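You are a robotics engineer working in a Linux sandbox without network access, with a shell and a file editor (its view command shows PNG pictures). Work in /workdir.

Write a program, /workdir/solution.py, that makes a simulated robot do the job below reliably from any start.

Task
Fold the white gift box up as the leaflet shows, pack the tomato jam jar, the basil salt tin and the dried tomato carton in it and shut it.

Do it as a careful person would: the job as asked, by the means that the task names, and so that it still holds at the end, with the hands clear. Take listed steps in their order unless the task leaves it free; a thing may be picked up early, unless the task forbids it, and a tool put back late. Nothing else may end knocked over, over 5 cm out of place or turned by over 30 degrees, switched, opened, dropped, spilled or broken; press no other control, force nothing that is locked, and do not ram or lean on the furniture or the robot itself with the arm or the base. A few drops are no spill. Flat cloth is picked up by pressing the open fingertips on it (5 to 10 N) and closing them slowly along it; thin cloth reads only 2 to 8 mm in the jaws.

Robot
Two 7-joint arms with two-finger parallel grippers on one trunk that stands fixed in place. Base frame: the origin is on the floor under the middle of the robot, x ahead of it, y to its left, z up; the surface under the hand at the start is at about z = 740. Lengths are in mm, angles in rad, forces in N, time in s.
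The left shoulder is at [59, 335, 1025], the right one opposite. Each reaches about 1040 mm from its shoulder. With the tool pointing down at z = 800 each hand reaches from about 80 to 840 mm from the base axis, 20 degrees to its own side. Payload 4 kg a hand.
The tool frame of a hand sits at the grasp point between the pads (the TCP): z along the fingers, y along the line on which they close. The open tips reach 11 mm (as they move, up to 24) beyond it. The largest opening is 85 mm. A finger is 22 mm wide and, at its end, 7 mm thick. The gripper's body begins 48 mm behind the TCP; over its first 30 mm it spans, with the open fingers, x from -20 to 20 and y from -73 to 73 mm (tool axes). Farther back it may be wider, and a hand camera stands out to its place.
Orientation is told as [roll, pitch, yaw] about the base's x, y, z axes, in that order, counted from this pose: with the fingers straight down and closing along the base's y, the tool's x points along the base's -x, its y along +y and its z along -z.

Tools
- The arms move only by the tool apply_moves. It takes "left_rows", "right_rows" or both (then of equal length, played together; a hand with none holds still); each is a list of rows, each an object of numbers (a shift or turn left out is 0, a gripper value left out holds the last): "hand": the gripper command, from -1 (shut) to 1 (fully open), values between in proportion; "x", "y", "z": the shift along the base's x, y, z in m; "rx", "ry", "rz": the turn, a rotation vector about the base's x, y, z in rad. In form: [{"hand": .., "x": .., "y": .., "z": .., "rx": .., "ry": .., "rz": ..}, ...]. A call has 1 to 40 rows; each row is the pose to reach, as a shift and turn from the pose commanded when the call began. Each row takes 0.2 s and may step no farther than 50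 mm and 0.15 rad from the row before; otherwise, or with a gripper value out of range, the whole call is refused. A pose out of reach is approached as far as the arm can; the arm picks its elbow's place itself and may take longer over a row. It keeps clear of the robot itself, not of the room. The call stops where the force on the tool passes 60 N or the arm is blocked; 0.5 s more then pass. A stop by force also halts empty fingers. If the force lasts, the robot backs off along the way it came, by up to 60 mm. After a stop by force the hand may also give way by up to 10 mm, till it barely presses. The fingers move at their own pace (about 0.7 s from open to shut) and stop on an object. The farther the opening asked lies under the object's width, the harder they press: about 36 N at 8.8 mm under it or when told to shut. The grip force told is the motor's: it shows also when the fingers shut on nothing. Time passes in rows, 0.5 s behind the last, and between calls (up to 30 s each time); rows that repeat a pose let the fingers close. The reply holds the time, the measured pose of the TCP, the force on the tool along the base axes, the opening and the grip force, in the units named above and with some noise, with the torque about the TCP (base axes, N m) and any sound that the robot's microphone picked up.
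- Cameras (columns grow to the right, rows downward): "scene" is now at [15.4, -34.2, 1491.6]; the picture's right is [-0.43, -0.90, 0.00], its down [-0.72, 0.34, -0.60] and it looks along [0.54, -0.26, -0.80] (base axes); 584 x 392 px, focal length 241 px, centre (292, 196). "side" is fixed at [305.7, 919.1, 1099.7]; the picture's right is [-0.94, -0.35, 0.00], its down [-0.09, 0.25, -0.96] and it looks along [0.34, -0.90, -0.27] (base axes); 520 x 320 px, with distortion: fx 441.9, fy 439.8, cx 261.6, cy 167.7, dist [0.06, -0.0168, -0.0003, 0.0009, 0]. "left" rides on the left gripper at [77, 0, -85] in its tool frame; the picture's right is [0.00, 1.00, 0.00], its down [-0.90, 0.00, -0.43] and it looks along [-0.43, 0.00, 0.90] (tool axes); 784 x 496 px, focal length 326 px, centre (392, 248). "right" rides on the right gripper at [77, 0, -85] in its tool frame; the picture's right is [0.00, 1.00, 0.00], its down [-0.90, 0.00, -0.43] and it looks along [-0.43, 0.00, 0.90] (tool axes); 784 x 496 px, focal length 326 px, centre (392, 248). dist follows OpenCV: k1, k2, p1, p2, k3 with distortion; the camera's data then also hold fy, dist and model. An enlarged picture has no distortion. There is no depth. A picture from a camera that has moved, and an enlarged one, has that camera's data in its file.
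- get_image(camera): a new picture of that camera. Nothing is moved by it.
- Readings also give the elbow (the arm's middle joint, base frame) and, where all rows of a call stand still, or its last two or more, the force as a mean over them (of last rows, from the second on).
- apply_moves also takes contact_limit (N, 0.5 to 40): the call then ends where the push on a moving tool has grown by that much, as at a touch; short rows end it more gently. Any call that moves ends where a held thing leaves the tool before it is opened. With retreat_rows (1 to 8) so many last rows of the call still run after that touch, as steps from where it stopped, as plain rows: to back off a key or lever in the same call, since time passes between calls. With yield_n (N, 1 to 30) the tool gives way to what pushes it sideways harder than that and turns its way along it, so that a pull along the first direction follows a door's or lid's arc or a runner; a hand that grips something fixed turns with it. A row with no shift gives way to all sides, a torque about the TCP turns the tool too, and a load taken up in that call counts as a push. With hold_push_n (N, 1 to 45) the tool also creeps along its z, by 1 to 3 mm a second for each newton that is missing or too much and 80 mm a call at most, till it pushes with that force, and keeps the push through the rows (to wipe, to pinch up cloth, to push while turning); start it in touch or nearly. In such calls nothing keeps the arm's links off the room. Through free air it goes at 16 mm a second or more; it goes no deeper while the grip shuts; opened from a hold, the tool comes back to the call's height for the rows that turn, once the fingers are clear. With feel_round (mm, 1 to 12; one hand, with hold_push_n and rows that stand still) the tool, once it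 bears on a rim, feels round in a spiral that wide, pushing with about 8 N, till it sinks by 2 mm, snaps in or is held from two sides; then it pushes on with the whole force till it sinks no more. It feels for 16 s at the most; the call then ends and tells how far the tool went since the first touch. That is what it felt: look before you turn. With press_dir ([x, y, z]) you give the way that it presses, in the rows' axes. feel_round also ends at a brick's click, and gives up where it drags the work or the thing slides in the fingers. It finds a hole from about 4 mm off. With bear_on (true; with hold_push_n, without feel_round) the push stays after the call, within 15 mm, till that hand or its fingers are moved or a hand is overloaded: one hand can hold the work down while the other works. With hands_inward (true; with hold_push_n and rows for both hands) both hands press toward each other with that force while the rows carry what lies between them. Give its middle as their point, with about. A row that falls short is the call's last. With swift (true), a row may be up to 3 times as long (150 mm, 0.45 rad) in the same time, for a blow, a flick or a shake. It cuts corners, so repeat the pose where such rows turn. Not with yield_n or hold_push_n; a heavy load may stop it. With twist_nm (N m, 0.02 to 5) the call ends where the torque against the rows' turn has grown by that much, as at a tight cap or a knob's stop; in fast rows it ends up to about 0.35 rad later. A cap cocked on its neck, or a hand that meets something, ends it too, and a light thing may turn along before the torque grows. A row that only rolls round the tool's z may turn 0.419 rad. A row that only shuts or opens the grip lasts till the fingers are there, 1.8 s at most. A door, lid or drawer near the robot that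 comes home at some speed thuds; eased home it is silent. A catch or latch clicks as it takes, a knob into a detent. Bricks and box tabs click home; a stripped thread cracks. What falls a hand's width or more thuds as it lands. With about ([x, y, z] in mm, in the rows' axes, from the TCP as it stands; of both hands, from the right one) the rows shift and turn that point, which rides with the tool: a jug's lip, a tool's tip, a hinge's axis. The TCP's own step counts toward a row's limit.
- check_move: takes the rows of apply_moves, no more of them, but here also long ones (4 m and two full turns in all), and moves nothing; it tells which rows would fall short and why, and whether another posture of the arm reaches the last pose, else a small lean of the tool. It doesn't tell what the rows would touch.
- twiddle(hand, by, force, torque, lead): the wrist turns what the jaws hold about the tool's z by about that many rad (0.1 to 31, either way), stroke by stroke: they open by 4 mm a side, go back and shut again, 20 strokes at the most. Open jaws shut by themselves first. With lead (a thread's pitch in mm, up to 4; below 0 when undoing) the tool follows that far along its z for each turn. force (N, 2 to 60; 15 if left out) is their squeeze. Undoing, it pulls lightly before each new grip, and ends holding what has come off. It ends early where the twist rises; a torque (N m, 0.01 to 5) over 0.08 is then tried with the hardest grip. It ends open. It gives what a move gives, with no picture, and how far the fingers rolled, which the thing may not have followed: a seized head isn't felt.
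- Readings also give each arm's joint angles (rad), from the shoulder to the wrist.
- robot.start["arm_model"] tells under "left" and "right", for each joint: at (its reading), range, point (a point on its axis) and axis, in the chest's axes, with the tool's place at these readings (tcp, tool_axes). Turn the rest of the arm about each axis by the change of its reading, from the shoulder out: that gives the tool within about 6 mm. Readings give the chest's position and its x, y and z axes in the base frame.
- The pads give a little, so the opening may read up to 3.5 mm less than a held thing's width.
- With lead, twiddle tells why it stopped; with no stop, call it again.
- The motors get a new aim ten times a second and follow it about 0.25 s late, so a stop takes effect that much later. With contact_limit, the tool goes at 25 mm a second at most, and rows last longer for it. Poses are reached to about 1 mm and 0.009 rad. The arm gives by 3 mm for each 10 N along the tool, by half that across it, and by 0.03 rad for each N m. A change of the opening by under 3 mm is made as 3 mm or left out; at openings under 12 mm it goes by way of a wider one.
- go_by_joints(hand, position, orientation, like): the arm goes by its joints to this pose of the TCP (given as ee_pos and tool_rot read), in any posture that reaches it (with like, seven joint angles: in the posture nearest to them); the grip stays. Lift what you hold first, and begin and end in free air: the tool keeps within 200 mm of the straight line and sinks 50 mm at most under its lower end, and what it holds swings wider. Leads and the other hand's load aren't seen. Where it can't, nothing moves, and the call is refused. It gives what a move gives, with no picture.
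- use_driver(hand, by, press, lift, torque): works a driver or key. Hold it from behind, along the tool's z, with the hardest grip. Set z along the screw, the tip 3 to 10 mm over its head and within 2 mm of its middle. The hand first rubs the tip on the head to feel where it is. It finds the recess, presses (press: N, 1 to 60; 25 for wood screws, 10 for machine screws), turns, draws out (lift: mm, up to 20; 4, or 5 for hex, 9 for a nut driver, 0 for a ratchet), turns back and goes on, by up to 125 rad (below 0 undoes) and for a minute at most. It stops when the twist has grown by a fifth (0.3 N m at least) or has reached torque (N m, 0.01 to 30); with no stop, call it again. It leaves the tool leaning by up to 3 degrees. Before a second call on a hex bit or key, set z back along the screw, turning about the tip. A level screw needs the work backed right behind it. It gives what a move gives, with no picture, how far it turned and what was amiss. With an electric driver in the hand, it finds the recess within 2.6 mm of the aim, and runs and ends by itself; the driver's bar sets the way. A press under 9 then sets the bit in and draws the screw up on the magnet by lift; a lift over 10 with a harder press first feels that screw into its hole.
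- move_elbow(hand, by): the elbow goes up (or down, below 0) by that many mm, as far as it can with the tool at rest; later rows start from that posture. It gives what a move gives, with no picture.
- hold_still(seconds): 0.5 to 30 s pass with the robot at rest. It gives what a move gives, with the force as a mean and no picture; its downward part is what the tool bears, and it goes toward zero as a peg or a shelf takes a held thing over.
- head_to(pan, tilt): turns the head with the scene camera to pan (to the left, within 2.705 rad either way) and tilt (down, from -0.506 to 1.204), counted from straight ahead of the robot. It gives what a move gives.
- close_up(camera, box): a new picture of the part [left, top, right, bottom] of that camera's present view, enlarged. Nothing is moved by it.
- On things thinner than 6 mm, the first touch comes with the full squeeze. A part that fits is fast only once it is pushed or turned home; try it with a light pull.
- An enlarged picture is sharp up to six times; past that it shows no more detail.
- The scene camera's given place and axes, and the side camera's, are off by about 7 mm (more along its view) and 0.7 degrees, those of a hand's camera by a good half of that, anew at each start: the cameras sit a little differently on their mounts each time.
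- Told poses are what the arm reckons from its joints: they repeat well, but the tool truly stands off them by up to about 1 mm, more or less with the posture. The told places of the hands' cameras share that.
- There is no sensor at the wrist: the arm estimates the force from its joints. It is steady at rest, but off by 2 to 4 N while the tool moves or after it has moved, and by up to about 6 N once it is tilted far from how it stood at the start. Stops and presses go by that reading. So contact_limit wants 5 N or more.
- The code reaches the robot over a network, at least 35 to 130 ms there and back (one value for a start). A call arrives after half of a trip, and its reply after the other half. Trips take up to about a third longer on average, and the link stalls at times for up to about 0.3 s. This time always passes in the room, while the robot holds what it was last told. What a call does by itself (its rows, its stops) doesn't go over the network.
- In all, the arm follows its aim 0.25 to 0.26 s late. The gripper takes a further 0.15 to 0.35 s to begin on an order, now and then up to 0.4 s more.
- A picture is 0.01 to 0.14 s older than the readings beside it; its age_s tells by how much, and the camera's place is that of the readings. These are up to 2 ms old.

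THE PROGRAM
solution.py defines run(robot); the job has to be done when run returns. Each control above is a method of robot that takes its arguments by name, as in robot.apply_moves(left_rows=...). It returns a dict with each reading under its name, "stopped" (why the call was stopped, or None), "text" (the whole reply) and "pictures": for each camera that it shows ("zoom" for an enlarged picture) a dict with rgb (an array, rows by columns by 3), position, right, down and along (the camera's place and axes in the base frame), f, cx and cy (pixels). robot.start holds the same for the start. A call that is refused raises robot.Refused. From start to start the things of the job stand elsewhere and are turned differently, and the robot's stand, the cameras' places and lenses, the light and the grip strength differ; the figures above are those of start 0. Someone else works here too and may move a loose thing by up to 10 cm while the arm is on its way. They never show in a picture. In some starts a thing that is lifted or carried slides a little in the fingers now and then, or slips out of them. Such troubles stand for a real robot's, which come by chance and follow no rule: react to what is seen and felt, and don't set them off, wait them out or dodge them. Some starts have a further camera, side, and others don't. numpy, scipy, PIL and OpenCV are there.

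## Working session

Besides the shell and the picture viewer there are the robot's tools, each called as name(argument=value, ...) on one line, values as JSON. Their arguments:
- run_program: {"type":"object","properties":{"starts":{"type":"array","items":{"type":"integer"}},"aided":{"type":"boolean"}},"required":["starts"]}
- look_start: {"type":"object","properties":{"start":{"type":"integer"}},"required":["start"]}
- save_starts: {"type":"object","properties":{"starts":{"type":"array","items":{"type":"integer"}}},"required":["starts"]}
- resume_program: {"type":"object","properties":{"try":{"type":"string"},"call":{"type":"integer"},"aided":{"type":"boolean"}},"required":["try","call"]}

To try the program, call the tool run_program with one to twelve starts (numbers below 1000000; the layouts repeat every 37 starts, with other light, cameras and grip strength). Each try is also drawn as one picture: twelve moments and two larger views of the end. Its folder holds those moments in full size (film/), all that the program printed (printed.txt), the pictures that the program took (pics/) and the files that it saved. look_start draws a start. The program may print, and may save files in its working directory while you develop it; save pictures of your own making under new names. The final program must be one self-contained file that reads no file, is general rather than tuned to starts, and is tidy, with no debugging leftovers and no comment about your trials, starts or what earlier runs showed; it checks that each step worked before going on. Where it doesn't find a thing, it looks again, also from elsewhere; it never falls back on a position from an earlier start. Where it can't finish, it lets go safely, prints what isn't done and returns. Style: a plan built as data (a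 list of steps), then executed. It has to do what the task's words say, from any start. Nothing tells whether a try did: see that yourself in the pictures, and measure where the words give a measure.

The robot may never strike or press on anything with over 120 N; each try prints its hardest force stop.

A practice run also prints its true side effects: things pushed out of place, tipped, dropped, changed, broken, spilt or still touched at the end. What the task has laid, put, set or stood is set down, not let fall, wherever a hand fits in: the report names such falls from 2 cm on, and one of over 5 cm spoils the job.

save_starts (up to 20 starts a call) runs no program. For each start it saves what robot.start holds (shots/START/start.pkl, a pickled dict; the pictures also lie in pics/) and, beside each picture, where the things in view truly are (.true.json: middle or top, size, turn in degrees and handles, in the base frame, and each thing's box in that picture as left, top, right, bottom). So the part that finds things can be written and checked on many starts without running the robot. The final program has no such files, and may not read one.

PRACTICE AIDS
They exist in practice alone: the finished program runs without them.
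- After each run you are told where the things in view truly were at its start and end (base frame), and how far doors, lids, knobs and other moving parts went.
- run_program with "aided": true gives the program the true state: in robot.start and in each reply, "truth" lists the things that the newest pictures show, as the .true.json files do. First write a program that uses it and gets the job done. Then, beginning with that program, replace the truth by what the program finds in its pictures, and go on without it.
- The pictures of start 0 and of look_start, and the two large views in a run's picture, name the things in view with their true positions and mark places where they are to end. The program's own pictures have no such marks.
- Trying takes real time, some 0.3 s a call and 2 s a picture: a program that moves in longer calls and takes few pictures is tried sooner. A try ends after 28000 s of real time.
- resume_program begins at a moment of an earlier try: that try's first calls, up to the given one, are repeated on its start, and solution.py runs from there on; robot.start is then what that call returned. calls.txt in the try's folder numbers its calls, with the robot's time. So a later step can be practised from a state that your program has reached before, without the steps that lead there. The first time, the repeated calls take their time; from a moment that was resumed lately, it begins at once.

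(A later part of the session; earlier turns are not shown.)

run_program(starts=[7,1,21,16,25,3,10,13], aided=true)

```text
start 7: the program ran to its end; ended at 817 s after 363 calls; force stops 0; side effects: none; picture: runs/057_start7/film.png
truly, at the start (base frame, mm): white gift box middle [620.0, 88.0, 741.0], turned -2.0 degrees; tomato jam jar middle [600.0, -136.0, 759.0], turned -37.0 degrees; white gift box inside top [620.0, 90.0, 743.0], turned -2.0 degrees; basil salt tin middle [678.0, -221.0, 753.0], turned 57.0 degrees; dried tomato carton middle [577.0, -222.0, 753.0], turned -161.0 degrees; white gift box left back ear middle [514.0, 198.0, 741.0], turned to 0.0 degrees (shut 90.0, open 0.0); white gift box left lid wing middle [528.0, 302.0, 741.0], turned to 0.0 degrees (shut 90.0, open 0.0); white gift box left side middle [509.0, 93.0, 741.0], turned to 0.0 degrees (shut 90.0, open 0.0); white gift box back wall middle [624.0, 194.0, 741.0], turned to -0.0 degrees (shut 90.0, open 0.0); white gift box lid middle [628.0, 295.0, 741.0], turned to 0.0 degrees (shut 90.0, open 0.0); white gift box left front ear middle [504.0, -14.0, 741.0], turned to -0.0 degrees (shut 90.0, open 0.0); white gift box lid flap middle [633.0, 390.0, 741.0], turned to 0.0 degrees (shut 90.0, open 0.0); white gift box right back ear middle [734.0, 189.0, 741.0], turned to 0.0 degrees (shut 90.0, open 0.0); white gift box right lid wing middle [729.0, 293.0, 741.0], turned to 0.0 degrees (shut 90.0, open 0.0); white gift box front wall middle [615.0, -17.0, 741.0], turned to -0.0 degrees (shut 90.0, open 0.0); white gift box right side middle [730.0, 84.0, 741.0], turned to 0.0 degrees (shut 90.0, open 0.0)
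truly, at the end (base frame, mm): white gift box middle [551.0, 170.0, 741.0], turned 89.0 degrees; tomato jam jar middle [568.0, 208.0, 762.0], turned 11.0 degrees; white gift box inside top [549.0, 170.0, 743.0], turned 89.0 degrees; basil salt tin middle [566.0, 135.0, 756.0], turned 115.0 degrees; dried tomato carton middle [504.0, 173.0, 756.0], turned -91.0 degrees; white gift box right back ear middle [473.0, 231.0, 766.0], turned to 89.4 degrees (shut 90.0, open 0.0); white gift box right lid wing middle [548.0, 251.0, 771.0], turned to 92.5 degrees (shut 90.0, open 0.0); white gift box left back ear middle [473.0, 111.0, 766.0], turned to 90.7 degrees (shut 90.0, open 0.0); white gift box left lid wing middle [547.0, 89.0, 771.0], turned to 92.6 degrees (shut 90.0, open 0.0); white gift box right side middle [552.0, 257.0, 766.0], turned to 89.2 degrees (shut 90.0, open 0.0); white gift box left side middle [550.0, 83.0, 766.0], turned to 89.2 degrees (shut 90.0, open 0.0); white gift box lid middle [545.0, 170.0, 789.0], turned to 92.0 degrees (shut 90.0, open 0.0); white gift box back wall middle [469.0, 171.0, 766.0], turned to 88.1 degrees (shut 90.0, open 0.0); white gift box left front ear middle [629.0, 112.0, 766.0], turned to 89.6 degrees (shut 90.0, open 0.0); white gift box wall top middle [630.0, 170.0, 790.0], turned to 82.6 degrees (shut 90.0, open 0.0); white gift box right front ear middle [630.0, 227.0, 766.0], turned to 89.6 degrees (shut 90.0, open 0.0)
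truly, parts that move: white gift box left back ear turns from 90 (shut) to 0 (open) degrees: 0 at the start, -71.9 to 171.9 on the way, 90.7 at the end; white gift box left lid wing turns from 90 (shut) to 0 (open) degrees: 0 at the start, 0 to 172 on the way, 92.6 at the end; white gift box left side turns from 90 (shut) to 0 (open) degrees: 0 at the start, 0 to 159.8 on the way, 89.2 at the end; white gift box back wall turns from 90 (shut) to 0 (open) degrees: -0 at the start, -1.3 to 90.6 on the way, 88.1 at the end; white gift box lid turns from 90 (shut) to 0 (open) degrees: 0 at the start, -0.9 to 92 on the way, 92 at the end; white gift box left front ear turns from 90 (shut) to 0 (open) degrees: -0 at the start, -71.9 to 167 on the way, 89.6 at the end; white gift box lid flap turns from 90 (shut) to 0 (open) degrees: 0 at the start, 0 to 109.1 on the way, 87.7 at the end; white gift box right back ear turns from 90 (shut) to 0 (open) degrees: 0 at the start, -76.4 to 172 on the way, 89.4 at the end
fold up the right side: the fingertip slipped off the panel's edge
crease the left wing: the fingertip slipped off the panel's edge
crease the left wing: the fingertip slipped off the panel's edge
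The box is folded, packed and shut.

start 1: the program ran to its end; ended at 728 s after 325 calls; force stops 0; side effects: none; picture: runs/057_start1/film.png
truly, at the start (base frame, mm): white gift box middle [601.0, 156.0, 741.0], turned 54.0 degrees; tomato jam jar middle [643.0, -249.0, 759.0], turned -57.0 degrees; white gift box inside top [599.0, 157.0, 743.0], turned 54.0 degrees; basil salt tin middle [623.0, -103.0, 753.0], turned -84.0 degrees; dried tomato carton middle [753.0, -199.0, 753.0], turned -139.0 degrees; white gift box back wall middle [516.0, 219.0, 741.0], turned to -0.0 degrees (shut 90.0, open 0.0); white gift box left back ear middle [451.0, 129.0, 741.0], turned to 0.0 degrees (shut 90.0, open 0.0); white gift box left side middle [535.0, 67.0, 741.0], turned to 0.0 degrees (shut 90.0, open 0.0); white gift box lid middle [435.0, 278.0, 741.0], turned to 0.0 degrees (shut 90.0, open 0.0); white gift box left lid wing middle [373.0, 199.0, 741.0], turned to 0.0 degrees (shut 90.0, open 0.0); white gift box right back ear middle [582.0, 307.0, 741.0], turned to 0.0 degrees (shut 90.0, open 0.0); white gift box right side middle [667.0, 245.0, 741.0], turned to 0.0 degrees (shut 90.0, open 0.0); white gift box front wall middle [686.0, 93.0, 741.0], turned to -0.0 degrees (shut 90.0, open 0.0); white gift box left front ear middle [622.0, 3.0, 741.0], turned to -0.0 degrees (shut 90.0, open 0.0); white gift box right lid wing middle [492.0, 361.0, 741.0], turned to 0.0 degrees (shut 90.0, open 0.0); white gift box wall top middle [708.0, 77.0, 741.0], turned to -0.0 degrees (shut 90.0, open 0.0)
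truly, at the end (base frame, mm): white gift box middle [551.0, 169.0, 741.0], turned 90.0 degrees; tomato jam jar middle [568.0, 202.0, 762.0], turned 4.0 degrees; white gift box inside top [549.0, 169.0, 743.0], turned 90.0 degrees; basil salt tin middle [567.0, 132.0, 756.0], turned -36.0 degrees; dried tomato carton middle [505.0, 169.0, 756.0], turned -91.0 degrees; white gift box left back ear middle [472.0, 110.0, 766.0], turned to 90.0 degrees (shut 90.0, open 0.0); white gift box right back ear middle [473.0, 230.0, 766.0], turned to 90.1 degrees (shut 90.0, open 0.0); white gift box left lid wing middle [546.0, 88.0, 770.0], turned to 92.8 degrees (shut 90.0, open 0.0); white gift box right lid wing middle [548.0, 250.0, 770.0], turned to 92.7 degrees (shut 90.0, open 0.0); white gift box left side middle [550.0, 82.0, 766.0], turned to 89.3 degrees (shut 90.0, open 0.0); white gift box lid middle [544.0, 169.0, 789.0], turned to 92.8 degrees (shut 90.0, open 0.0); white gift box right side middle [552.0, 256.0, 766.0], turned to 89.3 degrees (shut 90.0, open 0.0); white gift box back wall middle [468.0, 170.0, 766.0], turned to 87.8 degrees (shut 90.0, open 0.0); white gift box wall top middle [629.0, 169.0, 790.0], turned to 82.1 degrees (shut 90.0, open 0.0); white gift box left front ear middle [629.0, 111.0, 766.0], turned to 89.6 degrees (shut 90.0, open 0.0); white gift box right front ear middle [630.0, 226.0, 766.0], turned to 89.6 degrees (shut 90.0, open 0.0)
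truly, parts that move: white gift box back wall turns from 90 (shut) to 0 (open) degrees: -0 at the start, -1.2 to 90.5 on the way, 87.8 at the end; white gift box left back ear turns from 90 (shut) to 0 (open) degrees: 0 at the start, -71.9 to 172 on the way, 90 at the end; white gift box left side turns from 90 (shut) to 0 (open) degrees: 0 at the start, 0 to 159.9 on the way, 89.3 at the end; white gift box lid turns from 90 (shut) to 0 (open) degrees: 0 at the start, -0.8 to 92.8 on the way, 92.8 at the end; white gift box left lid wing turns from 90 (shut) to 0 (open) degrees: 0 at the start, 0 to 172 on the way, 92.8 at the end; white gift box right back ear turns from 90 (shut) to 0 (open) degrees: 0 at the start, -75.6 to 171.8 on the way, 90.1 at the end; white gift box right side turns from 90 (shut) to 0 (open) degrees: 0 at the start, 0 to 160.7 on the way, 89.3 at the end; white gift box front wall turns from 90 (shut) to 0 (open) degrees: -0 at the start, -0 to 90.5 on the way, 89.4 at the end
fold up the right side: the fingertip slipped off the panel's edge
crease the left wing: the fingertip slipped off the panel's edge
The box is folded, packed and shut.

start 21: the program ran to its end; ended at 679 s after 306 calls; force stops 0; side effects: none; picture: runs/057_start21/film.png
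truly, at the start (base frame, mm): white gift box middle [580.0, 83.0, 741.0], turned 98.0 degrees; tomato jam jar middle [849.0, -31.0, 759.0], turned 105.0 degrees; white gift box inside top [578.0, 82.0, 743.0], turned 98.0 degrees; basil salt tin middle [788.0, -170.0, 753.0], turned -85.0 degrees; dried tomato carton middle [616.0, -236.0, 753.0], turned 145.0 degrees; white gift box right side middle [564.0, 192.0, 741.0], turned to 0.0 degrees (shut 90.0, open 0.0); white gift box right back ear middle [460.0, 177.0, 741.0], turned to 0.0 degrees (shut 90.0, open 0.0); white gift box back wall middle [476.0, 67.0, 741.0], turned to -0.0 degrees (shut 90.0, open 0.0); white gift box right front ear middle [670.0, 208.0, 741.0], turned to -0.0 degrees (shut 90.0, open 0.0); white gift box right lid wing middle [358.0, 152.0, 741.0], turned to 0.0 degrees (shut 90.0, open 0.0); white gift box front wall middle [685.0, 98.0, 741.0], turned to -0.0 degrees (shut 90.0, open 0.0); white gift box lid middle [376.0, 53.0, 741.0], turned to -0.0 degrees (shut 90.0, open 0.0); white gift box left back ear middle [492.0, -42.0, 741.0], turned to 0.0 degrees (shut 90.0, open 0.0); white gift box left side middle [596.0, -27.0, 741.0], turned to 0.0 degrees (shut 90.0, open 0.0); white gift box wall top middle [712.0, 102.0, 741.0], turned to -0.0 degrees (shut 90.0, open 0.0); white gift box left lid wing middle [388.0, -47.0, 741.0], turned to 0.0 degrees (shut 90.0, open 0.0)
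truly, at the end (base frame, mm): white gift box middle [551.0, 167.0, 741.0], turned 90.0 degrees; tomato jam jar middle [567.0, 204.0, 762.0], turned 155.0 degrees; white gift box inside top [549.0, 167.0, 743.0], turned 90.0 degrees; basil salt tin middle [568.0, 131.0, 756.0], turned -27.0 degrees; dried tomato carton middle [505.0, 164.0, 756.0], turned -90.0 degrees; white gift box right back ear middle [473.0, 227.0, 766.0], turned to 90.9 degrees (shut 90.0, open 0.0); white gift box left back ear middle [474.0, 107.0, 766.0], turned to 91.7 degrees (shut 90.0, open 0.0); white gift box right lid wing middle [547.0, 249.0, 770.0], turned to 92.7 degrees (shut 90.0, open 0.0); white gift box left lid wing middle [548.0, 86.0, 770.0], turned to 92.3 degrees (shut 90.0, open 0.0); white gift box right side middle [551.0, 254.0, 766.0], turned to 89.2 degrees (shut 90.0, open 0.0); white gift box left side middle [551.0, 81.0, 766.0], turned to 89.2 degrees (shut 90.0, open 0.0); white gift box lid middle [544.0, 167.0, 789.0], turned to 92.4 degrees (shut 90.0, open 0.0); white gift box back wall middle [469.0, 167.0, 766.0], turned to 88.1 degrees (shut 90.0, open 0.0); white gift box wall top middle [629.0, 168.0, 790.0], turned to 80.6 degrees (shut 90.0, open 0.0); white gift box right front ear middle [629.0, 225.0, 766.0], turned to 89.6 degrees (shut 90.0, open 0.0); white gift box left front ear middle [630.0, 110.0, 766.0], turned to 89.6 degrees (shut 90.0, open 0.0)
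truly, parts that move: white gift box right side turns from 90 (shut) to 0 (open) degrees: 0 at the start, 0 to 160.7 on the way, 89.2 at the end; white gift box right back ear turns from 90 (shut) to 0 (open) degrees: 0 at the start, -75.5 to 172 on the way, 90.9 at the end; white gift box back wall turns from 90 (shut) to 0 (open) degrees: -0 at the start, -1.3 to 90.5 on the way, 88.1 at the end; white gift box right front ear turns from 90 (shut) to 0 (open) degrees: -0 at the start, -75.5 to 166.6 on the way, 89.6 at the end; white gift box right lid wing turns from 90 (shut) to 0 (open) degrees: 0 at the start, 0 to 172 on the way, 92.7 at the end; white gift box front wall turns from 90 (shut) to 0 (open) degrees: -0 at the start, -0.1 to 90.6 on the way, 89.5 at the end; white gift box lid turns from 90 (shut) to 0 (open) degrees: -0 at the start, -0.9 to 92.4 on the way, 92.4 at the end; white gift box left back ear turns from 90 (shut) to 0 (open) degrees: 0 at the start, -68.6 to 172 on the way, 91.7 at the end
The box is folded, packed and shut.

start 16: the program ran to its end; ended at 820 s after 349 calls; force stops 0; side effects: none; picture: runs/057_start16/film.png
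truly, at the start (base frame, mm): white gift box middle [619.0, -59.0, 741.0], turned 104.0 degrees; tomato jam jar middle [895.0, -179.0, 759.0], turned 169.0 degrees; white gift box inside top [617.0, -59.0, 743.0], turned 104.0 degrees; basil salt tin middle [723.0, -240.0, 753.0], turned -15.0 degrees; dried tomato carton middle [617.0, -298.0, 753.0], turned -11.0 degrees; white gift box right lid wing middle [391.0, -13.0, 741.0], turned to 0.0 degrees (shut 90.0, open 0.0); white gift box right back ear middle [490.0, 22.0, 741.0], turned to 0.0 degrees (shut 90.0, open 0.0); white gift box left lid wing middle [441.0, -208.0, 741.0], turned to 0.0 degrees (shut 90.0, open 0.0); white gift box left back ear middle [545.0, -192.0, 741.0], turned to 0.0 degrees (shut 90.0, open 0.0); white gift box lid middle [419.0, -110.0, 741.0], turned to -0.0 degrees (shut 90.0, open 0.0); white gift box lid flap middle [326.0, -134.0, 741.0], turned to -0.0 degrees (shut 90.0, open 0.0); white gift box back wall middle [517.0, -85.0, 741.0], turned to -0.0 degrees (shut 90.0, open 0.0); white gift box left side middle [647.0, -166.0, 741.0], turned to 0.0 degrees (shut 90.0, open 0.0); white gift box right side middle [592.0, 49.0, 741.0], turned to 0.0 degrees (shut 90.0, open 0.0); white gift box left front ear middle [751.0, -139.0, 741.0], turned to -0.0 degrees (shut 90.0, open 0.0)
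truly, at the end (base frame, mm): white gift box middle [551.0, 170.0, 741.0], turned 90.0 degrees; tomato jam jar middle [567.0, 204.0, 762.0], turned -111.0 degrees; white gift box inside top [550.0, 170.0, 743.0], turned 90.0 degrees; basil salt tin middle [566.0, 134.0, 756.0], turned 47.0 degrees; dried tomato carton middle [504.0, 171.0, 756.0], turned 89.0 degrees; white gift box left back ear middle [472.0, 111.0, 766.0], turned to 89.8 degrees (shut 90.0, open 0.0); white gift box right back ear middle [474.0, 231.0, 766.0], turned to 90.1 degrees (shut 90.0, open 0.0); white gift box left lid wing middle [546.0, 89.0, 770.0], turned to 93.0 degrees (shut 90.0, open 0.0); white gift box right lid wing middle [548.0, 252.0, 770.0], turned to 92.4 degrees (shut 90.0, open 0.0); white gift box left side middle [551.0, 84.0, 766.0], turned to 89.4 degrees (shut 90.0, open 0.0); white gift box right side middle [552.0, 257.0, 766.0], turned to 89.4 degrees (shut 90.0, open 0.0); white gift box lid middle [544.0, 170.0, 788.0], turned to 93.4 degrees (shut 90.0, open 0.0); white gift box back wall middle [469.0, 171.0, 766.0], turned to 87.5 degrees (shut 90.0, open 0.0); white gift box left front ear middle [629.0, 112.0, 766.0], turned to 89.6 degrees (shut 90.0, open 0.0); white gift box wall top middle [630.0, 170.0, 790.0], turned to 85.2 degrees (shut 90.0, open 0.0); white gift box right front ear middle [630.0, 227.0, 766.0], turned to 89.6 degrees (shut 90.0, open 0.0)
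truly, parts that move: white gift box right lid wing turns from 90 (shut) to 0 (open) degrees: 0 at the start, 0 to 172 on the way, 92.4 at the end; white gift box right back ear turns from 90 (shut) to 0 (open) degrees: 0 at the start, -76.8 to 172 on the way, 90.1 at the end; white gift box left lid wing turns from 90 (shut) to 0 (open) degrees: 0 at the start, 0 to 172 on the way, 93 at the end; white gift box left back ear turns from 90 (shut) to 0 (open) degrees: 0 at the start, -70.7 to 172 on the way, 89.8 at the end; white gift box lid turns from 90 (shut) to 0 (open) degrees: -0 at the start, -1.3 to 93.4 on the way, 93.4 at the end; white gift box lid flap turns from 90 (shut) to 0 (open) degrees: -0 at the start, -0 to 108 on the way, 86.2 at the end; white gift box back wall turns from 90 (shut) to 0 (open) degrees: -0 at the start, -2.4 to 90.5 on the way, 87.5 at the end; white gift box left side turns from 90 (shut) to 0 (open) degrees: 0 at the start, 0 to 159.8 on the way, 89.4 at the end
The box is folded, packed and shut.

start 25: the program ran to its end; ended at 793 s after 399 calls; force stops 0; side effects: none; picture: runs/057_start25/film.png
truly, at the start (base frame, mm): white gift box middle [531.0, -4.0, 741.0], turned 126.0 degrees; tomato jam jar middle [759.0, -112.0, 759.0], turned 126.0 degrees; white gift box inside top [530.0, -5.0, 743.0], turned 126.0 degrees; basil salt tin middle [942.0, -69.0, 753.0], turned -76.0 degrees; dried tomato carton middle [847.0, -115.0, 753.0], turned 128.0 degrees; white gift box right front ear middle [554.0, 149.0, 741.0], turned to -0.0 degrees (shut 90.0, open 0.0); white gift box right side middle [467.0, 86.0, 741.0], turned to 0.0 degrees (shut 90.0, open 0.0); white gift box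 front wall middle [617.0, 58.0, 741.0], turned to -0.0 degrees (shut 90.0, open 0.0); white gift box wall top middle [639.0, 74.0, 741.0], turned to -0.0 degrees (shut 90.0, open 0.0); white gift box inner wall middle [661.0, 90.0, 741.0], turned to 0.0 degrees (shut 90.0, open 0.0); white gift box right back ear middle [381.0, 25.0, 741.0], turned to 0.0 degrees (shut 90.0, open 0.0); white gift box left lid wing middle [419.0, -207.0, 741.0], turned to 0.0 degrees (shut 90.0, open 0.0); white gift box left back ear middle [510.0, -155.0, 741.0], turned to 0.0 degrees (shut 90.0, open 0.0); white gift box lid middle [363.0, -124.0, 741.0], turned to 0.0 degrees (shut 90.0, open 0.0); white gift box back wall middle [445.0, -65.0, 741.0], turned to -0.0 degrees (shut 90.0, open 0.0); white gift box lid flap middle [285.0, -180.0, 741.0], turned to 0.0 degrees (shut 90.0, open 0.0)
truly, at the end (base frame, mm): white gift box middle [550.0, 169.0, 741.0], turned 90.0 degrees; tomato jam jar middle [564.0, 208.0, 762.0], turned 180.0 degrees; white gift box inside top [548.0, 169.0, 743.0], turned 90.0 degrees; basil salt tin middle [565.0, 136.0, 756.0], turned -7.0 degrees; dried tomato carton middle [847.0, -115.0, 753.0], turned 129.0 degrees; white gift box left lid wing middle [373.0, 87.0, 828.0], turned to 92.6 degrees (shut 90.0, open 0.0); white gift box right lid wing middle [372.0, 249.0, 828.0], turned to 92.9 degrees (shut 90.0, open 0.0); white gift box right back ear middle [471.0, 228.0, 766.0], turned to 90.3 degrees (shut 90.0, open 0.0); white gift box left back ear middle [472.0, 108.0, 766.0], turned to 90.0 degrees (shut 90.0, open 0.0); white gift box right side middle [549.0, 256.0, 766.0], turned to 89.0 degrees (shut 90.0, open 0.0); white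 gift box left side middle [550.0, 82.0, 766.0], turned to 89.0 degrees (shut 90.0, open 0.0); white gift box lid middle [365.0, 168.0, 811.0], turned to 0.0 degrees (shut 90.0, open 0.0); white gift box back wall middle [448.0, 168.0, 755.0], turned to 34.1 degrees (shut 90.0, open 0.0); white gift box right front ear middle [628.0, 227.0, 766.0], turned to 89.6 degrees (shut 90.0, open 0.0); white gift box wall top middle [628.0, 169.0, 790.0], turned to 81.5 degrees (shut 90.0, open 0.0); white gift box left front ear middle [628.0, 111.0, 766.0], turned to 89.6 degrees (shut 90.0, open 0.0)
truly, parts that move: white gift box right front ear turns from 90 (shut) to 0 (open) degrees: -0 at the start, -76.7 to 167.7 on the way, 89.6 at the end; white gift box right side turns from 90 (shut) to 0 (open) degrees: 0 at the start, 0 to 160.8 on the way, 89 at the end; white gift box front wall turns from 90 (shut) to 0 (open) degrees: -0 at the start, -0.1 to 90.5 on the way, 89.5 at the end; white gift box wall top turns from 90 (shut) to 0 (open) degrees: -0 at the start, -0 to 85.1 on the way, 81.5 at the end; white gift box inner wall turns from 90 (shut) to 0 (open) degrees: 0 at the start, 0 to 115.3 on the way, 97.5 at the end; white gift box right back ear turns from 90 (shut) to 0 (open) degrees: 0 at the start, -76.7 to 172 on the way, 90.3 at the end; white gift box left lid wing turns from 90 (shut) to 0 (open) degrees: 0 at the start, 0 to 172 on the way, 92.6 at the end; white gift box left back ear turns from 90 (shut) to 0 (open) degrees: 0 at the start, -63.5 to 172 on the way, 90 at the end
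press of base, trunk or arm so far: 67 N
  ! 322 pick:1091 hardest press of base, trunk or arm so far: 67 N stopped in row 5 (right hand): the held thing left the tool; the commanded pose is now the measured one
pack the dried tomato carton: stopped in row 5 (right hand): the held thing left the tool; the commanded pose is now the measured one
  ! 323 back_off:605 hardest press of base, trunk or arm so far: 67 N
  ! 324 back_off:606 hardest press of base, trunk or arm so far: 67 N
  ! 331 views_of_box:644 hardest press of base, trunk or arm so far: 67 N
  ! 334 pack:1124 hardest press of base, trunk or arm so far: 67 N
  ! 340 pick:1080 hardest press of base, trunk or arm so far: 67 N
  ! 342 pick:1089 hardest press of base, trunk or arm so far: 67 N
  ! 343 pick:1090 hardest press of base, trunk or arm so far: 67 N
  ! 344 pick:1091 hardest press of base, trunk or arm so far: 67 N
pack the dried tomato carton: the dried tomato carton isn't between the fingers
  ! 345 back_off:605 hardest press of base, trunk or arm so far: 67 N
  ! 346 back_off:606 hardest press of base, trunk or arm so far: 67 N
  ! 353 views_of_box:644 hardest press of base, trunk or arm so far: 67 N
  ! 356 pack:1124 hardest press of base, trunk or arm so far: 67 N
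  ! 362 pick:1080 hardest press of base, trunk or arm so far: 67 N
  ! 364 pick:1089 hardest press of base, trunk or arm so far: 67 N
  ! 365 pick:1090 hardest press of base, trunk or arm so far: 67 N
  ! 366 pick:1091 hardest press of base, trunk or arm so far: 67 N
pack the dried tomato carton: the dried tomato carton isn't between the fingers
  ! 367 back_off:605 hardest press of base, trunk or arm so far: 67 N
  ! 368 back_off:606 hardest press of base, trunk or arm so far: 67 N
  ! 375 views_of_box:644 hardest press of base, trunk or arm so far: 67 N
  ! 378 pack:1124 hardest press of base, trunk or arm so far: 67 N
  ! 384 pick:1080 hardest press of base, trunk or arm so far: 67 N
  ! 386 pick:1089 hardest press of base, trunk or arm so far: 67 N
  ! 387 pick:1090 hardest press of base, trunk or arm so far: 67 N
  ! 388 pick:1091 hardest press of base, trunk or arm so far: 67 N
pack the dried tomato carton: the dried tomato carton isn't between the fingers
  ! 389 back_off:605 hardest press of base, trunk or arm so far: 67 N
  ! 390 back_off:606 hardest press of base, trunk or arm so far: 67 N
  ! 397 views_of_box:644 hardest press of base, trunk or arm so far: 67 N
Not done: pack the dried tomato carton; shut the lid

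start 3: the program ran to its end; ended at 718 s after 314 calls; force stops 0; side effects: none; picture: runs/057_start3/film.png
truly, at the start (base frame, mm): white gift box middle [562.0, -33.0, 741.0], turned 107.0 degrees; tomato jam jar middle [529.0, -270.0, 759.0], turned -98.0 degrees; white gift box inside top [561.0, -33.0, 743.0], turned 107.0 degrees; basil salt tin middle [759.0, -189.0, 753.0], turned -151.0 degrees; dried tomato carton middle [802.0, -104.0, 753.0], turned 174.0 degrees; white gift box left lid wing middle [392.0, -190.0, 741.0], turned to 0.0 degrees (shut 90.0, open 0.0); white gift box left back ear middle [494.0, -169.0, 741.0], turned to 0.0 degrees (shut 90.0, open 0.0); white gift box left side middle [595.0, -138.0, 741.0], turned to 0.0 degrees (shut 90.0, open 0.0); white gift box right back ear middle [429.0, 42.0, 741.0], turned to 0.0 degrees (shut 90.0, open 0.0); white gift box right side middle [530.0, 73.0, 741.0], turned to 0.0 degrees (shut 90.0, open 0.0); white gift box lid middle [365.0, -93.0, 741.0], turned to 0.0 degrees (shut 90.0, open 0.0); white gift box back wall middle [461.0, -64.0, 741.0], turned to -0.0 degrees (shut 90.0, open 0.0); white gift box right lid wing middle [333.0, 2.0, 741.0], turned to 0.0 degrees (shut 90.0, open 0.0); white gift box lid flap middle [274.0, -122.0, 741.0], turned to -0.0 degrees (shut 90.0, open 0.0); white gift box right front ear middle [633.0, 105.0, 741.0], turned to -0.0 degrees (shut 90.0, open 0.0); white gift box left front ear middle [698.0, -106.0, 741.0], turned to -0.0 degrees (shut 90.0, open 0.0)
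truly, at the end (base frame, mm): white gift box middle [551.0, 170.0, 741.0], turned 90.0 degrees; tomato jam jar middle [569.0, 207.0, 762.0], turned -34.0 degrees; white gift box inside top [550.0, 170.0, 743.0], turned 90.0 degrees; basil salt tin middle [567.0, 135.0, 756.0], turned -94.0 degrees; dried tomato carton middle [505.0, 172.0, 756.0], turned -90.0 degrees; white gift box left back ear middle [472.0, 111.0, 766.0], turned to 89.4 degrees (shut 90.0, open 0.0); white gift box right back ear middle [473.0, 230.0, 766.0], turned to 89.4 degrees (shut 90.0, open 0.0); white gift box left lid wing middle [547.0, 89.0, 770.0], turned to 92.3 degrees (shut 90.0, open 0.0); white gift box right lid wing middle [547.0, 251.0, 770.0], turned to 92.7 degrees (shut 90.0, open 0.0); white gift box left side middle [551.0, 83.0, 766.0], turned to 89.3 degrees (shut 90.0, open 0.0); white gift box lid middle [544.0, 170.0, 789.0], turned to 93.2 degrees (shut 90.0, open 0.0); white gift box right side middle [552.0, 257.0, 766.0], turned to 89.3 degrees (shut 90.0, open 0.0); white gift box back wall middle [469.0, 170.0, 766.0], turned to 87.4 degrees (shut 90.0, open 0.0); white gift box left front ear middle [629.0, 112.0, 766.0], turned to 89.6 degrees (shut 90.0, open 0.0); white gift box wall top middle [630.0, 170.0, 790.0], turned to 85.0 degrees (shut 90.0, open 0.0); white gift box right front ear middle [630.0, 227.0, 766.0], turned to 89.6 degrees (shut 90.0, open 0.0)
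truly, parts that move: white gift box left lid wing turns from 90 (shut) to 0 (open) degrees: 0 at the start, 0 to 172 on the way, 92.3 at the end; white gift box left back ear turns from 90 (shut) to 0 (open) degrees: 0 at the start, -72.6 to 172 on the way, 89.4 at the end; white gift box left side turns from 90 (shut) to 0 (open) degrees: 0 at the start, 0 to 160 on the way, 89.3 at the end; white gift box right back ear turns from 90 (shut) to 0 (open) degrees: 0 at the start, -77.2 to 172 on the way, 89.4 at the end; white gift box right side turns from 90 (shut) to 0 (open) degrees: 0 at the start, 0 to 161 on the way, 89.3 at the end; white gift box lid turns from 90 (shut) to 0 (open) degrees: 0 at the start, -1.1 to 93.2 on the way, 93.2 at the end; white gift box back wall turns from 90 (shut) to 0 (open) degrees: -0 at the start, -2.3 to 90.5 on the way, 87.4 at the end; white gift box right lid wing turns from 90 (shut) to 0 (open) degrees: 0 at the start, 0 to 172 on the way, 92.7 at the end
The box is folded, packed and shut.

start 10: the program ran to its end; ended at 769 s after 335 calls; force stops 0; side effects: none; picture: runs/057_start10/film.png
truly, at the start (base frame, mm): white gift box middle [551.0, 15.0, 741.0], turned 79.0 degrees; tomato jam jar middle [605.0, -212.0, 759.0], turned -19.0 degrees; white gift box inside top [549.0, 16.0, 743.0], turned 79.0 degrees; basil salt tin middle [780.0, -146.0, 753.0], turned -53.0 degrees; dried tomato carton middle [779.0, -262.0, 753.0], turned -45.0 degrees; white gift box right side middle [572.0, 124.0, 741.0], turned to 0.0 degrees (shut 90.0, open 0.0); white gift box right back ear middle [469.0, 144.0, 741.0], turned to 0.0 degrees (shut 90.0, open 0.0); white gift box back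 wall middle [447.0, 36.0, 741.0], turned to -0.0 degrees (shut 90.0, open 0.0); white gift box right front ear middle [678.0, 103.0, 741.0], turned to -0.0 degrees (shut 90.0, open 0.0); white gift box right lid wing middle [365.0, 154.0, 741.0], turned to 0.0 degrees (shut 90.0, open 0.0); white gift box lid middle [349.0, 55.0, 741.0], turned to 0.0 degrees (shut 90.0, open 0.0); white gift box front wall middle [655.0, -5.0, 741.0], turned to -0.0 degrees (shut 90.0, open 0.0); white gift box wall top middle [682.0, -10.0, 741.0], turned to -0.0 degrees (shut 90.0, open 0.0); white gift box left side middle [530.0, -93.0, 741.0], turned to 0.0 degrees (shut 90.0, open 0.0); white gift box left back ear middle [427.0, -73.0, 741.0], turned to 0.0 degrees (shut 90.0, open 0.0); white gift box inner wall middle [708.0, -16.0, 741.0], turned to 0.0 degrees (shut 90.0, open 0.0)
truly, at the end (base frame, mm): white gift box middle [553.0, 169.0, 741.0], turned 90.0 degrees; tomato jam jar middle [568.0, 206.0, 762.0], turned 36.0 degrees; white gift box inside top [551.0, 169.0, 743.0], turned 90.0 degrees; basil salt tin middle [568.0, 132.0, 756.0], turned 2.0 degrees; dried tomato carton middle [505.0, 170.0, 756.0], turned 90.0 degrees; white gift box right back ear middle [474.0, 228.0, 766.0], turned to 89.4 degrees (shut 90.0, open 0.0); white gift box left back ear middle [474.0, 109.0, 766.0], turned to 89.4 degrees (shut 90.0, open 0.0); white gift box right lid wing middle [548.0, 250.0, 770.0], turned to 92.3 degrees (shut 90.0, open 0.0); white gift box left lid wing middle [549.0, 88.0, 770.0], turned to 92.5 degrees (shut 90.0, open 0.0); white gift box right side middle [552.0, 256.0, 766.0], turned to 89.3 degrees (shut 90.0, open 0.0); white gift box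 left side middle [553.0, 82.0, 766.0], turned to 89.3 degrees (shut 90.0, open 0.0); white gift box lid middle [545.0, 169.0, 788.0], turned to 93.4 degrees (shut 90.0, open 0.0); white gift box back wall middle [470.0, 169.0, 766.0], turned to 87.4 degrees (shut 90.0, open 0.0); white gift box right front ear middle [631.0, 227.0, 766.0], turned to 89.6 degrees (shut 90.0, open 0.0); white gift box wall top middle [631.0, 169.0, 790.0], turned to 81.9 degrees (shut 90.0, open 0.0); white gift box left front ear middle [631.0, 112.0, 766.0], turned to 89.6 degrees (shut 90.0, open 0.0)
truly, parts that move: white gift box right side turns from 90 (shut) to 0 (open) degrees: 0 at the start, 0 to 160.7 on the way, 89.3 at the end; white gift box right back ear turns from 90 (shut) to 0 (open) degrees: 0 at the start, -76 to 172 on the way, 89.4 at the end; white gift box back wall turns from 90 (shut) to 0 (open) degrees: -0 at the start, -0.1 to 90.5 on the way, 87.4 at the end; white gift box right front ear turns from 90 (shut) to 0 (open) degrees: -0 at the start, -76.1 to 168 on the way, 89.6 at the end; white gift box right lid wing turns from 90 (shut) to 0 (open) degrees: 0 at the start, 0 to 172 on the way, 92.3 at the end; white gift box lid turns from 90 (shut) to 0 (open) degrees: 0 at the start, -0.9 to 93.4 on the way, 93.4 at the end; white gift box front wall turns from 90 (shut) to 0 (open) degrees: -0 at the start, -0 to 90.5 on the way, 89.5 at the end; white gift box wall top turns from 90 (shut) to 0 (open) degrees: -0 at the start, -0 to 84.9 on the way, 81.9 at the end
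The box is folded, packed and shut.

start 13: the program ran to its end; ended at 734 s after 365 calls; force stops 0; side effects: gift dried broken; picture: runs/057_start13/film.png
truly, at the start (base frame, mm): white gift box middle [600.0, 50.0, 741.0], turned 31.0 degrees; tomato jam jar middle [572.0, -159.0, 759.0], turned 79.0 degrees; white gift box inside top [599.0, 51.0, 743.0], turned 31.0 degrees; basil salt tin middle [730.0, -282.0, 753.0], turned 122.0 degrees; dried tomato carton middle [782.0, -169.0, 753.0], turned 60.0 degrees; white gift box left lid wing middle [406.0, 178.0, 741.0], turned to 0.0 degrees (shut 90.0, open 0.0); white gift box left back ear middle [451.0, 83.0, 741.0], turned to 0.0 degrees (shut 90.0, open 0.0); white gift box lid middle [494.0, 227.0, 741.0], turned to 0.0 degrees (shut 90.0, open 0.0); white gift box back wall middle [546.0, 140.0, 741.0], turned to -0.0 degrees (shut 90.0, open 0.0); white gift box lid flap middle [445.0, 309.0, 741.0], turned to 0.0 degrees (shut 90.0, open 0.0); white gift box left side middle [505.0, -7.0, 741.0], turned to 0.0 degrees (shut 90.0, open 0.0); white gift box right lid wing middle [579.0, 281.0, 741.0], turned to 0.0 degrees (shut 90.0, open 0.0); white gift box right back ear middle [641.0, 197.0, 741.0], turned to 0.0 degrees (shut 90.0, open 0.0); white gift box right side middle [695.0, 107.0, 741.0], turned to 0.0 degrees (shut 90.0, open 0.0); white gift box left front ear middle [560.0, -99.0, 741.0], turned to -0.0 degrees (shut 90.0, open 0.0); white gift box front wall middle [654.0, -41.0, 741.0], turned to -0.0 degrees (shut 90.0, open 0.0)
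truly, at the end (base frame, mm): white gift box middle [548.0, 169.0, 741.0], turned 90.0 degrees; tomato jam jar middle [563.0, 206.0, 762.0], turned 130.0 degrees; white gift box inside top [546.0, 169.0, 743.0], turned 90.0 degrees; basil salt tin middle [564.0, 134.0, 756.0], turned -172.0 degrees; dried tomato carton middle [790.0, -174.0, 753.0], turned 60.0 degrees; white gift box left lid wing middle [371.0, 87.0, 829.0], turned to 92.4 degrees (shut 90.0, open 0.0); white gift box right lid wing middle [371.0, 250.0, 829.0], turned to 93.2 degrees (shut 90.0, open 0.0); white gift box left back ear middle [470.0, 109.0, 766.0], turned to 90.6 degrees (shut 90.0, open 0.0); white gift box right back ear middle [470.0, 229.0, 766.0], turned to 90.0 degrees (shut 90.0, open 0.0); white gift box right side middle [548.0, 256.0, 766.0], turned to 89.2 degrees (shut 90.0, open 0.0); white gift box left side middle [548.0, 82.0, 766.0], turned to 89.1 degrees (shut 90.0, open 0.0); white gift box lid middle [363.0, 169.0, 812.0], turned to 0.0 degrees (shut 90.0, open 0.0); white gift box back wall middle [446.0, 169.0, 755.0], turned to 34.2 degrees (shut 90.0, open 0.0); white gift box right front ear middle [626.0, 226.0, 766.0], turned to 89.6 degrees (shut 90.0, open 0.0); white gift box wall top middle [626.0, 169.0, 790.0], turned to 85.4 degrees (shut 90.0, open 0.0); white gift box left front ear middle [626.0, 111.0, 766.0], turned to 89.6 degrees (shut 90.0, open 0.0)
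truly, parts that move: white gift box left lid wing turns from 90 (shut) to 0 (open) degrees: 0 at the start, 0 to 172 on the way, 92.4 at the end; white gift box left back ear turns from 90 (shut) to 0 (open) degrees: 0 at the start, -67.1 to 172 on the way, 90.6 at the end; white gift box lid turns from 90 (shut) to 0 (open) degrees: 0 at the start, -1.4 to 10 on the way, 0 at the end; white gift box back wall turns from 90 (shut) to 0 (open) degrees: -0 at the start, -2.6 to 90.5 on the way, 34.2 at the end; white gift box lid flap turns from 90 (shut) to 0 (open) degrees: 0 at the start, 0 to 105.2 on the way, 53.9 at the end; white gift box left side turns from 90 (shut) to 0 (open) degrees: 0 at the start, 0 to 158.7 on the way, 89.1 at the end; white gift box right lid wing turns from 90 (shut) to 0 (open) degrees: 0 at the start, 0 to 172 on the way, 93.2 at the end; white gift box right back ear turns from 90 (shut) to 0 (open) degrees: 0 at the start, -76.5 to 172 on the way, 90 at the end
  ! 281 pick:1091 stopped in row 5 (right hand): the held thing left the tool; the commanded pose is now the measured one
pack the dried tomato carton: stopped in row 5 (right hand): the held thing left the tool; the commanded pose is now the measured one
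pack the dried tomato carton: the dried tomato carton isn't between the fingers
pack the dried tomato carton: the dried tomato carton isn't between the fingers
pack the dried tomato carton: the dried tomato carton isn't between the fingers
Not done: pack the dried tomato carton; shut the lid
```

```bash
cd /workdir; cp -r src dev/src_057; grep -n -A22 "== pack the dried" runs/057_start13/moves.txt | cut -c1-260; echo; grep -n -m3 -B6 "hardest press" runs/057_start25/moves.txt | cut -c1-300;  grep -n -A14 "== pack the dried" runs/057_start25/moves.txt | cut -c1-260
```

```text
212:== pack the dried tomato carton
213-267 t=591.6 pack:1124 L[250.2,20.7,169.6] e0.8 f[0,0,0] R[-79.4,56.3,150.5] e0.9 f[-1,-2,1] elb-114 box548,169,90,0
214-274 t=601.5 pick:1080 L[249.8,20.6,169.8] e0.7 f[0,-1,-1] R[-356.1,-197.2,102.0] e0.8 f[0,-2,0] o66.4 elb-306 box548,169,90,0
215-277 t=604.0 pick:1080 L[249.8,20.6,169.8] e0.7 f[0,-1,-1] R[-364.7,-219.4,102.4] e0.8 f[-2,-3,1] o66.4 elb-304 box548,169,90,0
216-279 t=605.5 pick:1089 L[249.9,20.6,169.9] e0.6 f[0,-1,-1] R[-352.6,-226.3,52.5] e0.8 f[-1,-2,2] o66.4 elb-297 box548,169,90,0
217-280 t=608.3 pick:1090 L[249.8,20.6,169.9] e0.7 f[0,-1,0] R[-342.2,-232.8,5.7] e0.6 f[-1,-2,0] o66.4 elb-291 box548,169,90,0
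218-281 t=611.3 pick:1091 L[249.8,20.6,169.8] e0.0 f[0,-1,-1] R[-342.4,-232.8,5.6] e0.0 f[-1,-3,0] o38.8 elb-291 box548,169,90,0 stopped in row 5 (right hand): the held thing left the tool; the commanded pose is now the measured one
219-282 t=613.1 back_off:605 L[249.8,20.6,169.8] e0.0 f[0,-1,-1] o12.0 R[-342.4,-232.8,5.6] e0.0 f[-1,-3,-1] o38.4 elb-291 box548,169,90,0
220-283 t=615.1 back_off:606 L[262.7,21.3,218.1] e0.6 f[0,0,1] o12.0 R[-354.1,-226.6,54.1] e0.6 f[0,-2,0] o38.4 elb-299 box548,169,90,0
221-291 t=626.5 views_of_box:644 L[79.9,54.2,149.8] e0.2 f[-2,0,-1] R[-79.6,56.6,149.9] e1.1 f[-1,-3,1] elb-121 box548,169,90,0
222-  look 547,169,90.6  err -0.5,0.1,0.6 FL:61!54 ag345/376
223-294 t=630.1 pack:1124 L[250.8,19.2,170.1] e1.2 f[0,-1,0] R[-79.6,56.7,150.2] e1.2 f[-1,-3,1] elb-121 box548,169,90,0
224-301 t=639.7 pick:1080 L[250.4,19.2,170.4] e1.1 f[0,-1,2] R[-364.9,-218.6,101.8] e1.3 f[-1,-3,2] o66.4 elb-306 box548,169,90,0
225-303 t=641.4 pick:1089 L[250.5,19.2,170.4] e1.1 f[0,-1,2] R[-353.9,-228.2,52.0] e1.1 f[-1,-2,1] o66.4 elb-299 box548,169,90,0
226-304 t=644.3 pick:1090 L[250.5,19.2,170.4] e1.1 f[0,-1,2] R[-343.6,-234.7,5.3] e0.9 f[0,-2,3] o66.4 elb-293 box548,169,90,0
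227-305 t=646.3 pick:1091 L[250.5,19.3,170.4] e1.0 f[0,-1,2] R[-343.6,-234.7,5.5] e0.8 f[0,-2,3] o38.4 elb-293 box548,169,90,0
228-306 t=648.1 back_off:605 L[250.5,19.3,170.4] e1.0 f[0,-1,2] o12.0 R[-343.5,-234.7,5.5] e0.9 f[0,-2,3] o38.4 elb-293 box548,169,90,0
229-307 t=650.4 back_off:606 L[263.5,18.8,219.1] e0.6 f[-1,-1,-1] o12.0 R[-353.9,-227.2,53.5] e1.2 f[-1,-2,1] o38.4 elb-301 box548,169,90,0
230-315 t=661.6 views_of_box:644 L[80.8,54.6,149.4] e1.1 f[1,1,2] R[-80.1,55.2,150.1] e0.5 f[-1,-2,2] elb-121 box548,169,90,0
231-  look 547,169,90.5  err -0.6,0.0,0.5 FL:62!54 ag346/373
232-318 t=665.2 pack:1124 L[250.1,19.9,169.2] e0.8 f[0,0,0] R[-79.8,55.1,150.1] e0.5 f[-1,-1,2] elb-121 box548,169,90,0
233-325 t=675.7 pick:1080 L[250.4,20.1,169.5] e0.7 f[0,0,-1] R[-366.0,-222.3,102.4] e0.6 f[-1,-2,2] o66.8 elb-313 box548,169,90,0
234-327 t=677.2 pick:1089 L[250.4,20.2,169.5] e0.7 f[-1,0,-1] R[-354.9,-231.2,52.5] e1.3 f[0,-3,3] o66.8 elb-303 box548,169,90,0

186-230 t=526.4 carry:1105 L[250.7,19.7,170.2] e0.7 f[1,1,0] R[-243.4,-390.0,55.3] e1.0 f[1,-2,-1] o50.5 elb-195 box550,169,90,0
187-237 t=537.1 carry:1107 L[250.8,19.9,169.8] e0.8 f[1,1,0] R[-409.9,-128.5,55.1] e0.9 f[3,-1,0] o50.5 elb-405 box550,169,90,0
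188-238 t=539.1 carry:1109 L[250.8,19.9,169.8] e0.8 f[1,1,0] R[-409.6,-128.3,22.8] e0.5 f[3,-1,0] o50.5 elb-396 box550,169,90,0
189-239 t=540.5 carry:1110 L[250.8,19.9,169.9] e0.7 f[1,1,0] R[-409.5,-128.7,11.1] e0.2 f[2,-1,1] o50.5 elb-394 box550,169,90,0
190-240 t=542.3 carry:1112 L[250.8,19.9,169.8] e0.8 f[1,1,0] R[-409.6,-128.7,11.2] e0.3 f[2,-1,2] o60.5 elb-394 box550,169,90,0
191-241 t=544.5 carry:1113 L[250.8,19.9,169.8] e0.8 f[0,1,0] R[-423.3,-98.2,108.8] e0.7 f[2,0,-1] o60.5 elb-424 box550,169,90,0
192:243 t=548.2 pick:1080 L[251.2,20.0,169.4] e0.0 f[-1,0,0] R[-397.6,-104.6,119.8] e0.0 f[1,-1,0] o75.6 elb-423 box550,169,90,0 the right upper arm leant on something, up to 68 N hardest press of base, trunk or arm so far: 67 N stopped in row 3 (right hand): the arm was blocked (upper arm on someth
193:245 t=553.9 back_off:605 L[251.0,19.9,169.5] e0.2 f[-1,0,0] o11.9 R[-397.5,-104.5,119.8] e0.1 f[2,-1,-1] o75.6 elb-368 box550,169,90,0 hardest press of base, trunk or arm so far: 67 N
194:246 t=556.1 back_off:606 L[263.8,20.2,217.7] e0.4 f[-1,1,0] o11.9 R[-409.2,-78.3,160.6] e0.2 f[2,-2,-1] o75.6 elb-366 box550,169,90,0 hardest press of base, trunk or arm so far: 67 N
226:== pack the dried tomato carton
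227-311 t=662.4 pack:1124 L[250.2,19.4,170.9] e1.2 f[0,2,0] R[-79.9,55.8,150.2] e0.3 f[1,1,0] elb-111 box550,169,90,0 hardest press of base, trunk or arm so far: 67 N
228-318 t=672.8 pick:1080 L[249.9,19.7,170.0] e0.3 f[-1,2,0] R[-326.4,-272.9,99.2] e0.7 f[2,0,1] o85.0 elb-285 box550,169,90,0 hardest press of base, trunk or arm so far: 67 N
229-320 t=674.2 pick:1089 L[249.9,19.7,170.0] e0.3 f[-1,2,0] R[-301.6,-279.4,51.1] e0.8 f[0,0,1] o85.0 elb-264 box550,169,90,0 hardest press of base, trunk or arm so far: 67 N
230-321 t=677.0 pick:1090 L[249.9,19.7,170.0] e0.3 f[-1,2,0] R[-289.7,-294.4,7.6] e0.6 f[1,-1,1] o85.0 elb-257 box550,169,90,0 hardest press of base, trunk or arm so far: 67 N
231-322 t=679.1 pick:1091 L[249.9,19.7,170.0] e0.0 f[-1,2,0] R[-290.1,-294.1,7.7] e0.0 f[0,0,0] o69.9 elb-257 box550,169,90,0 hardest press of base, trunk or arm so far: 67 N stopped in row 5 (right hand): the held thing left the tool; the commanded pose is no
232-323 t=680.9 back_off:605 L[249.9,19.7,170.0] e0.0 f[-1,2,0] o11.9 R[-290.2,-294.2,7.9] e0.2 f[0,0,0] o65.9 elb-257 box550,169,90,0 hardest press of base, trunk or arm so far: 67 N
233-324 t=683.1 back_off:606 L[262.7,19.7,219.1] e0.9 f[0,2,0] o11.9 R[-302.9,-278.5,53.5] e0.3 f[3,-1,-1] o65.9 elb-266 box550,169,90,0 hardest press of base, trunk or arm so far: 67 N
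234-331 t=694.4 views_of_box:644 L[80.2,54.2,149.1] e0.9 f[0,1,0] R[-80.0,55.5,150.7] e0.8 f[0,-1,0] elb-118 box550,169,90,0 hardest press of base, trunk or arm so far: 67 N
235-  look 548,168,90.5  err -1.7,-0.5,0.5 FL:60!53 ag324/373
236-334 t=698.0 pack:1124 L[250.4,20.2,169.2] e1.0 f[1,1,1] R[-79.6,55.8,150.1] e0.2 f[0,0,0] elb-118 box550,169,90,0 hardest press of base, trunk or arm so far: 67 N
237-340 t=706.5 pick:1080 L[250.1,20.3,169.4] e0.7 f[0,2,0] R[-312.0,-266.5,100.0] e0.7 f[2,-1,2] o85.0 elb-266 box550,169,90,0 hardest press of base, trunk or arm so far: 67 N
238-342 t=708.0 pick:1089 L[250.3,20.3,169.4] e0.7 f[0,3,0] R[-298.5,-282.1,51.7] e0.4 f[2,-1,0] o85.0 elb-257 box550,169,90,0 hardest press of base, trunk or arm so far: 67 N
239-343 t=710.9 pick:1090 L[250.2,20.3,169.4] e0.7 f[0,3,0] R[-287.7,-294.9,6.6] e0.8 f[1,-1,0] o85.0 elb-250 box550,169,90,0 hardest press of base, trunk or arm so far: 67 N
240-344 t=712.9 pick:1091 L[250.2,20.3,169.4] e0.7 f[0,3,0] R[-287.9,-295.0,6.9] e0.5 f[1,-2,1] o65.9 elb-251 box550,169,90,0 hardest press of base, trunk or arm so far: 67 N
```

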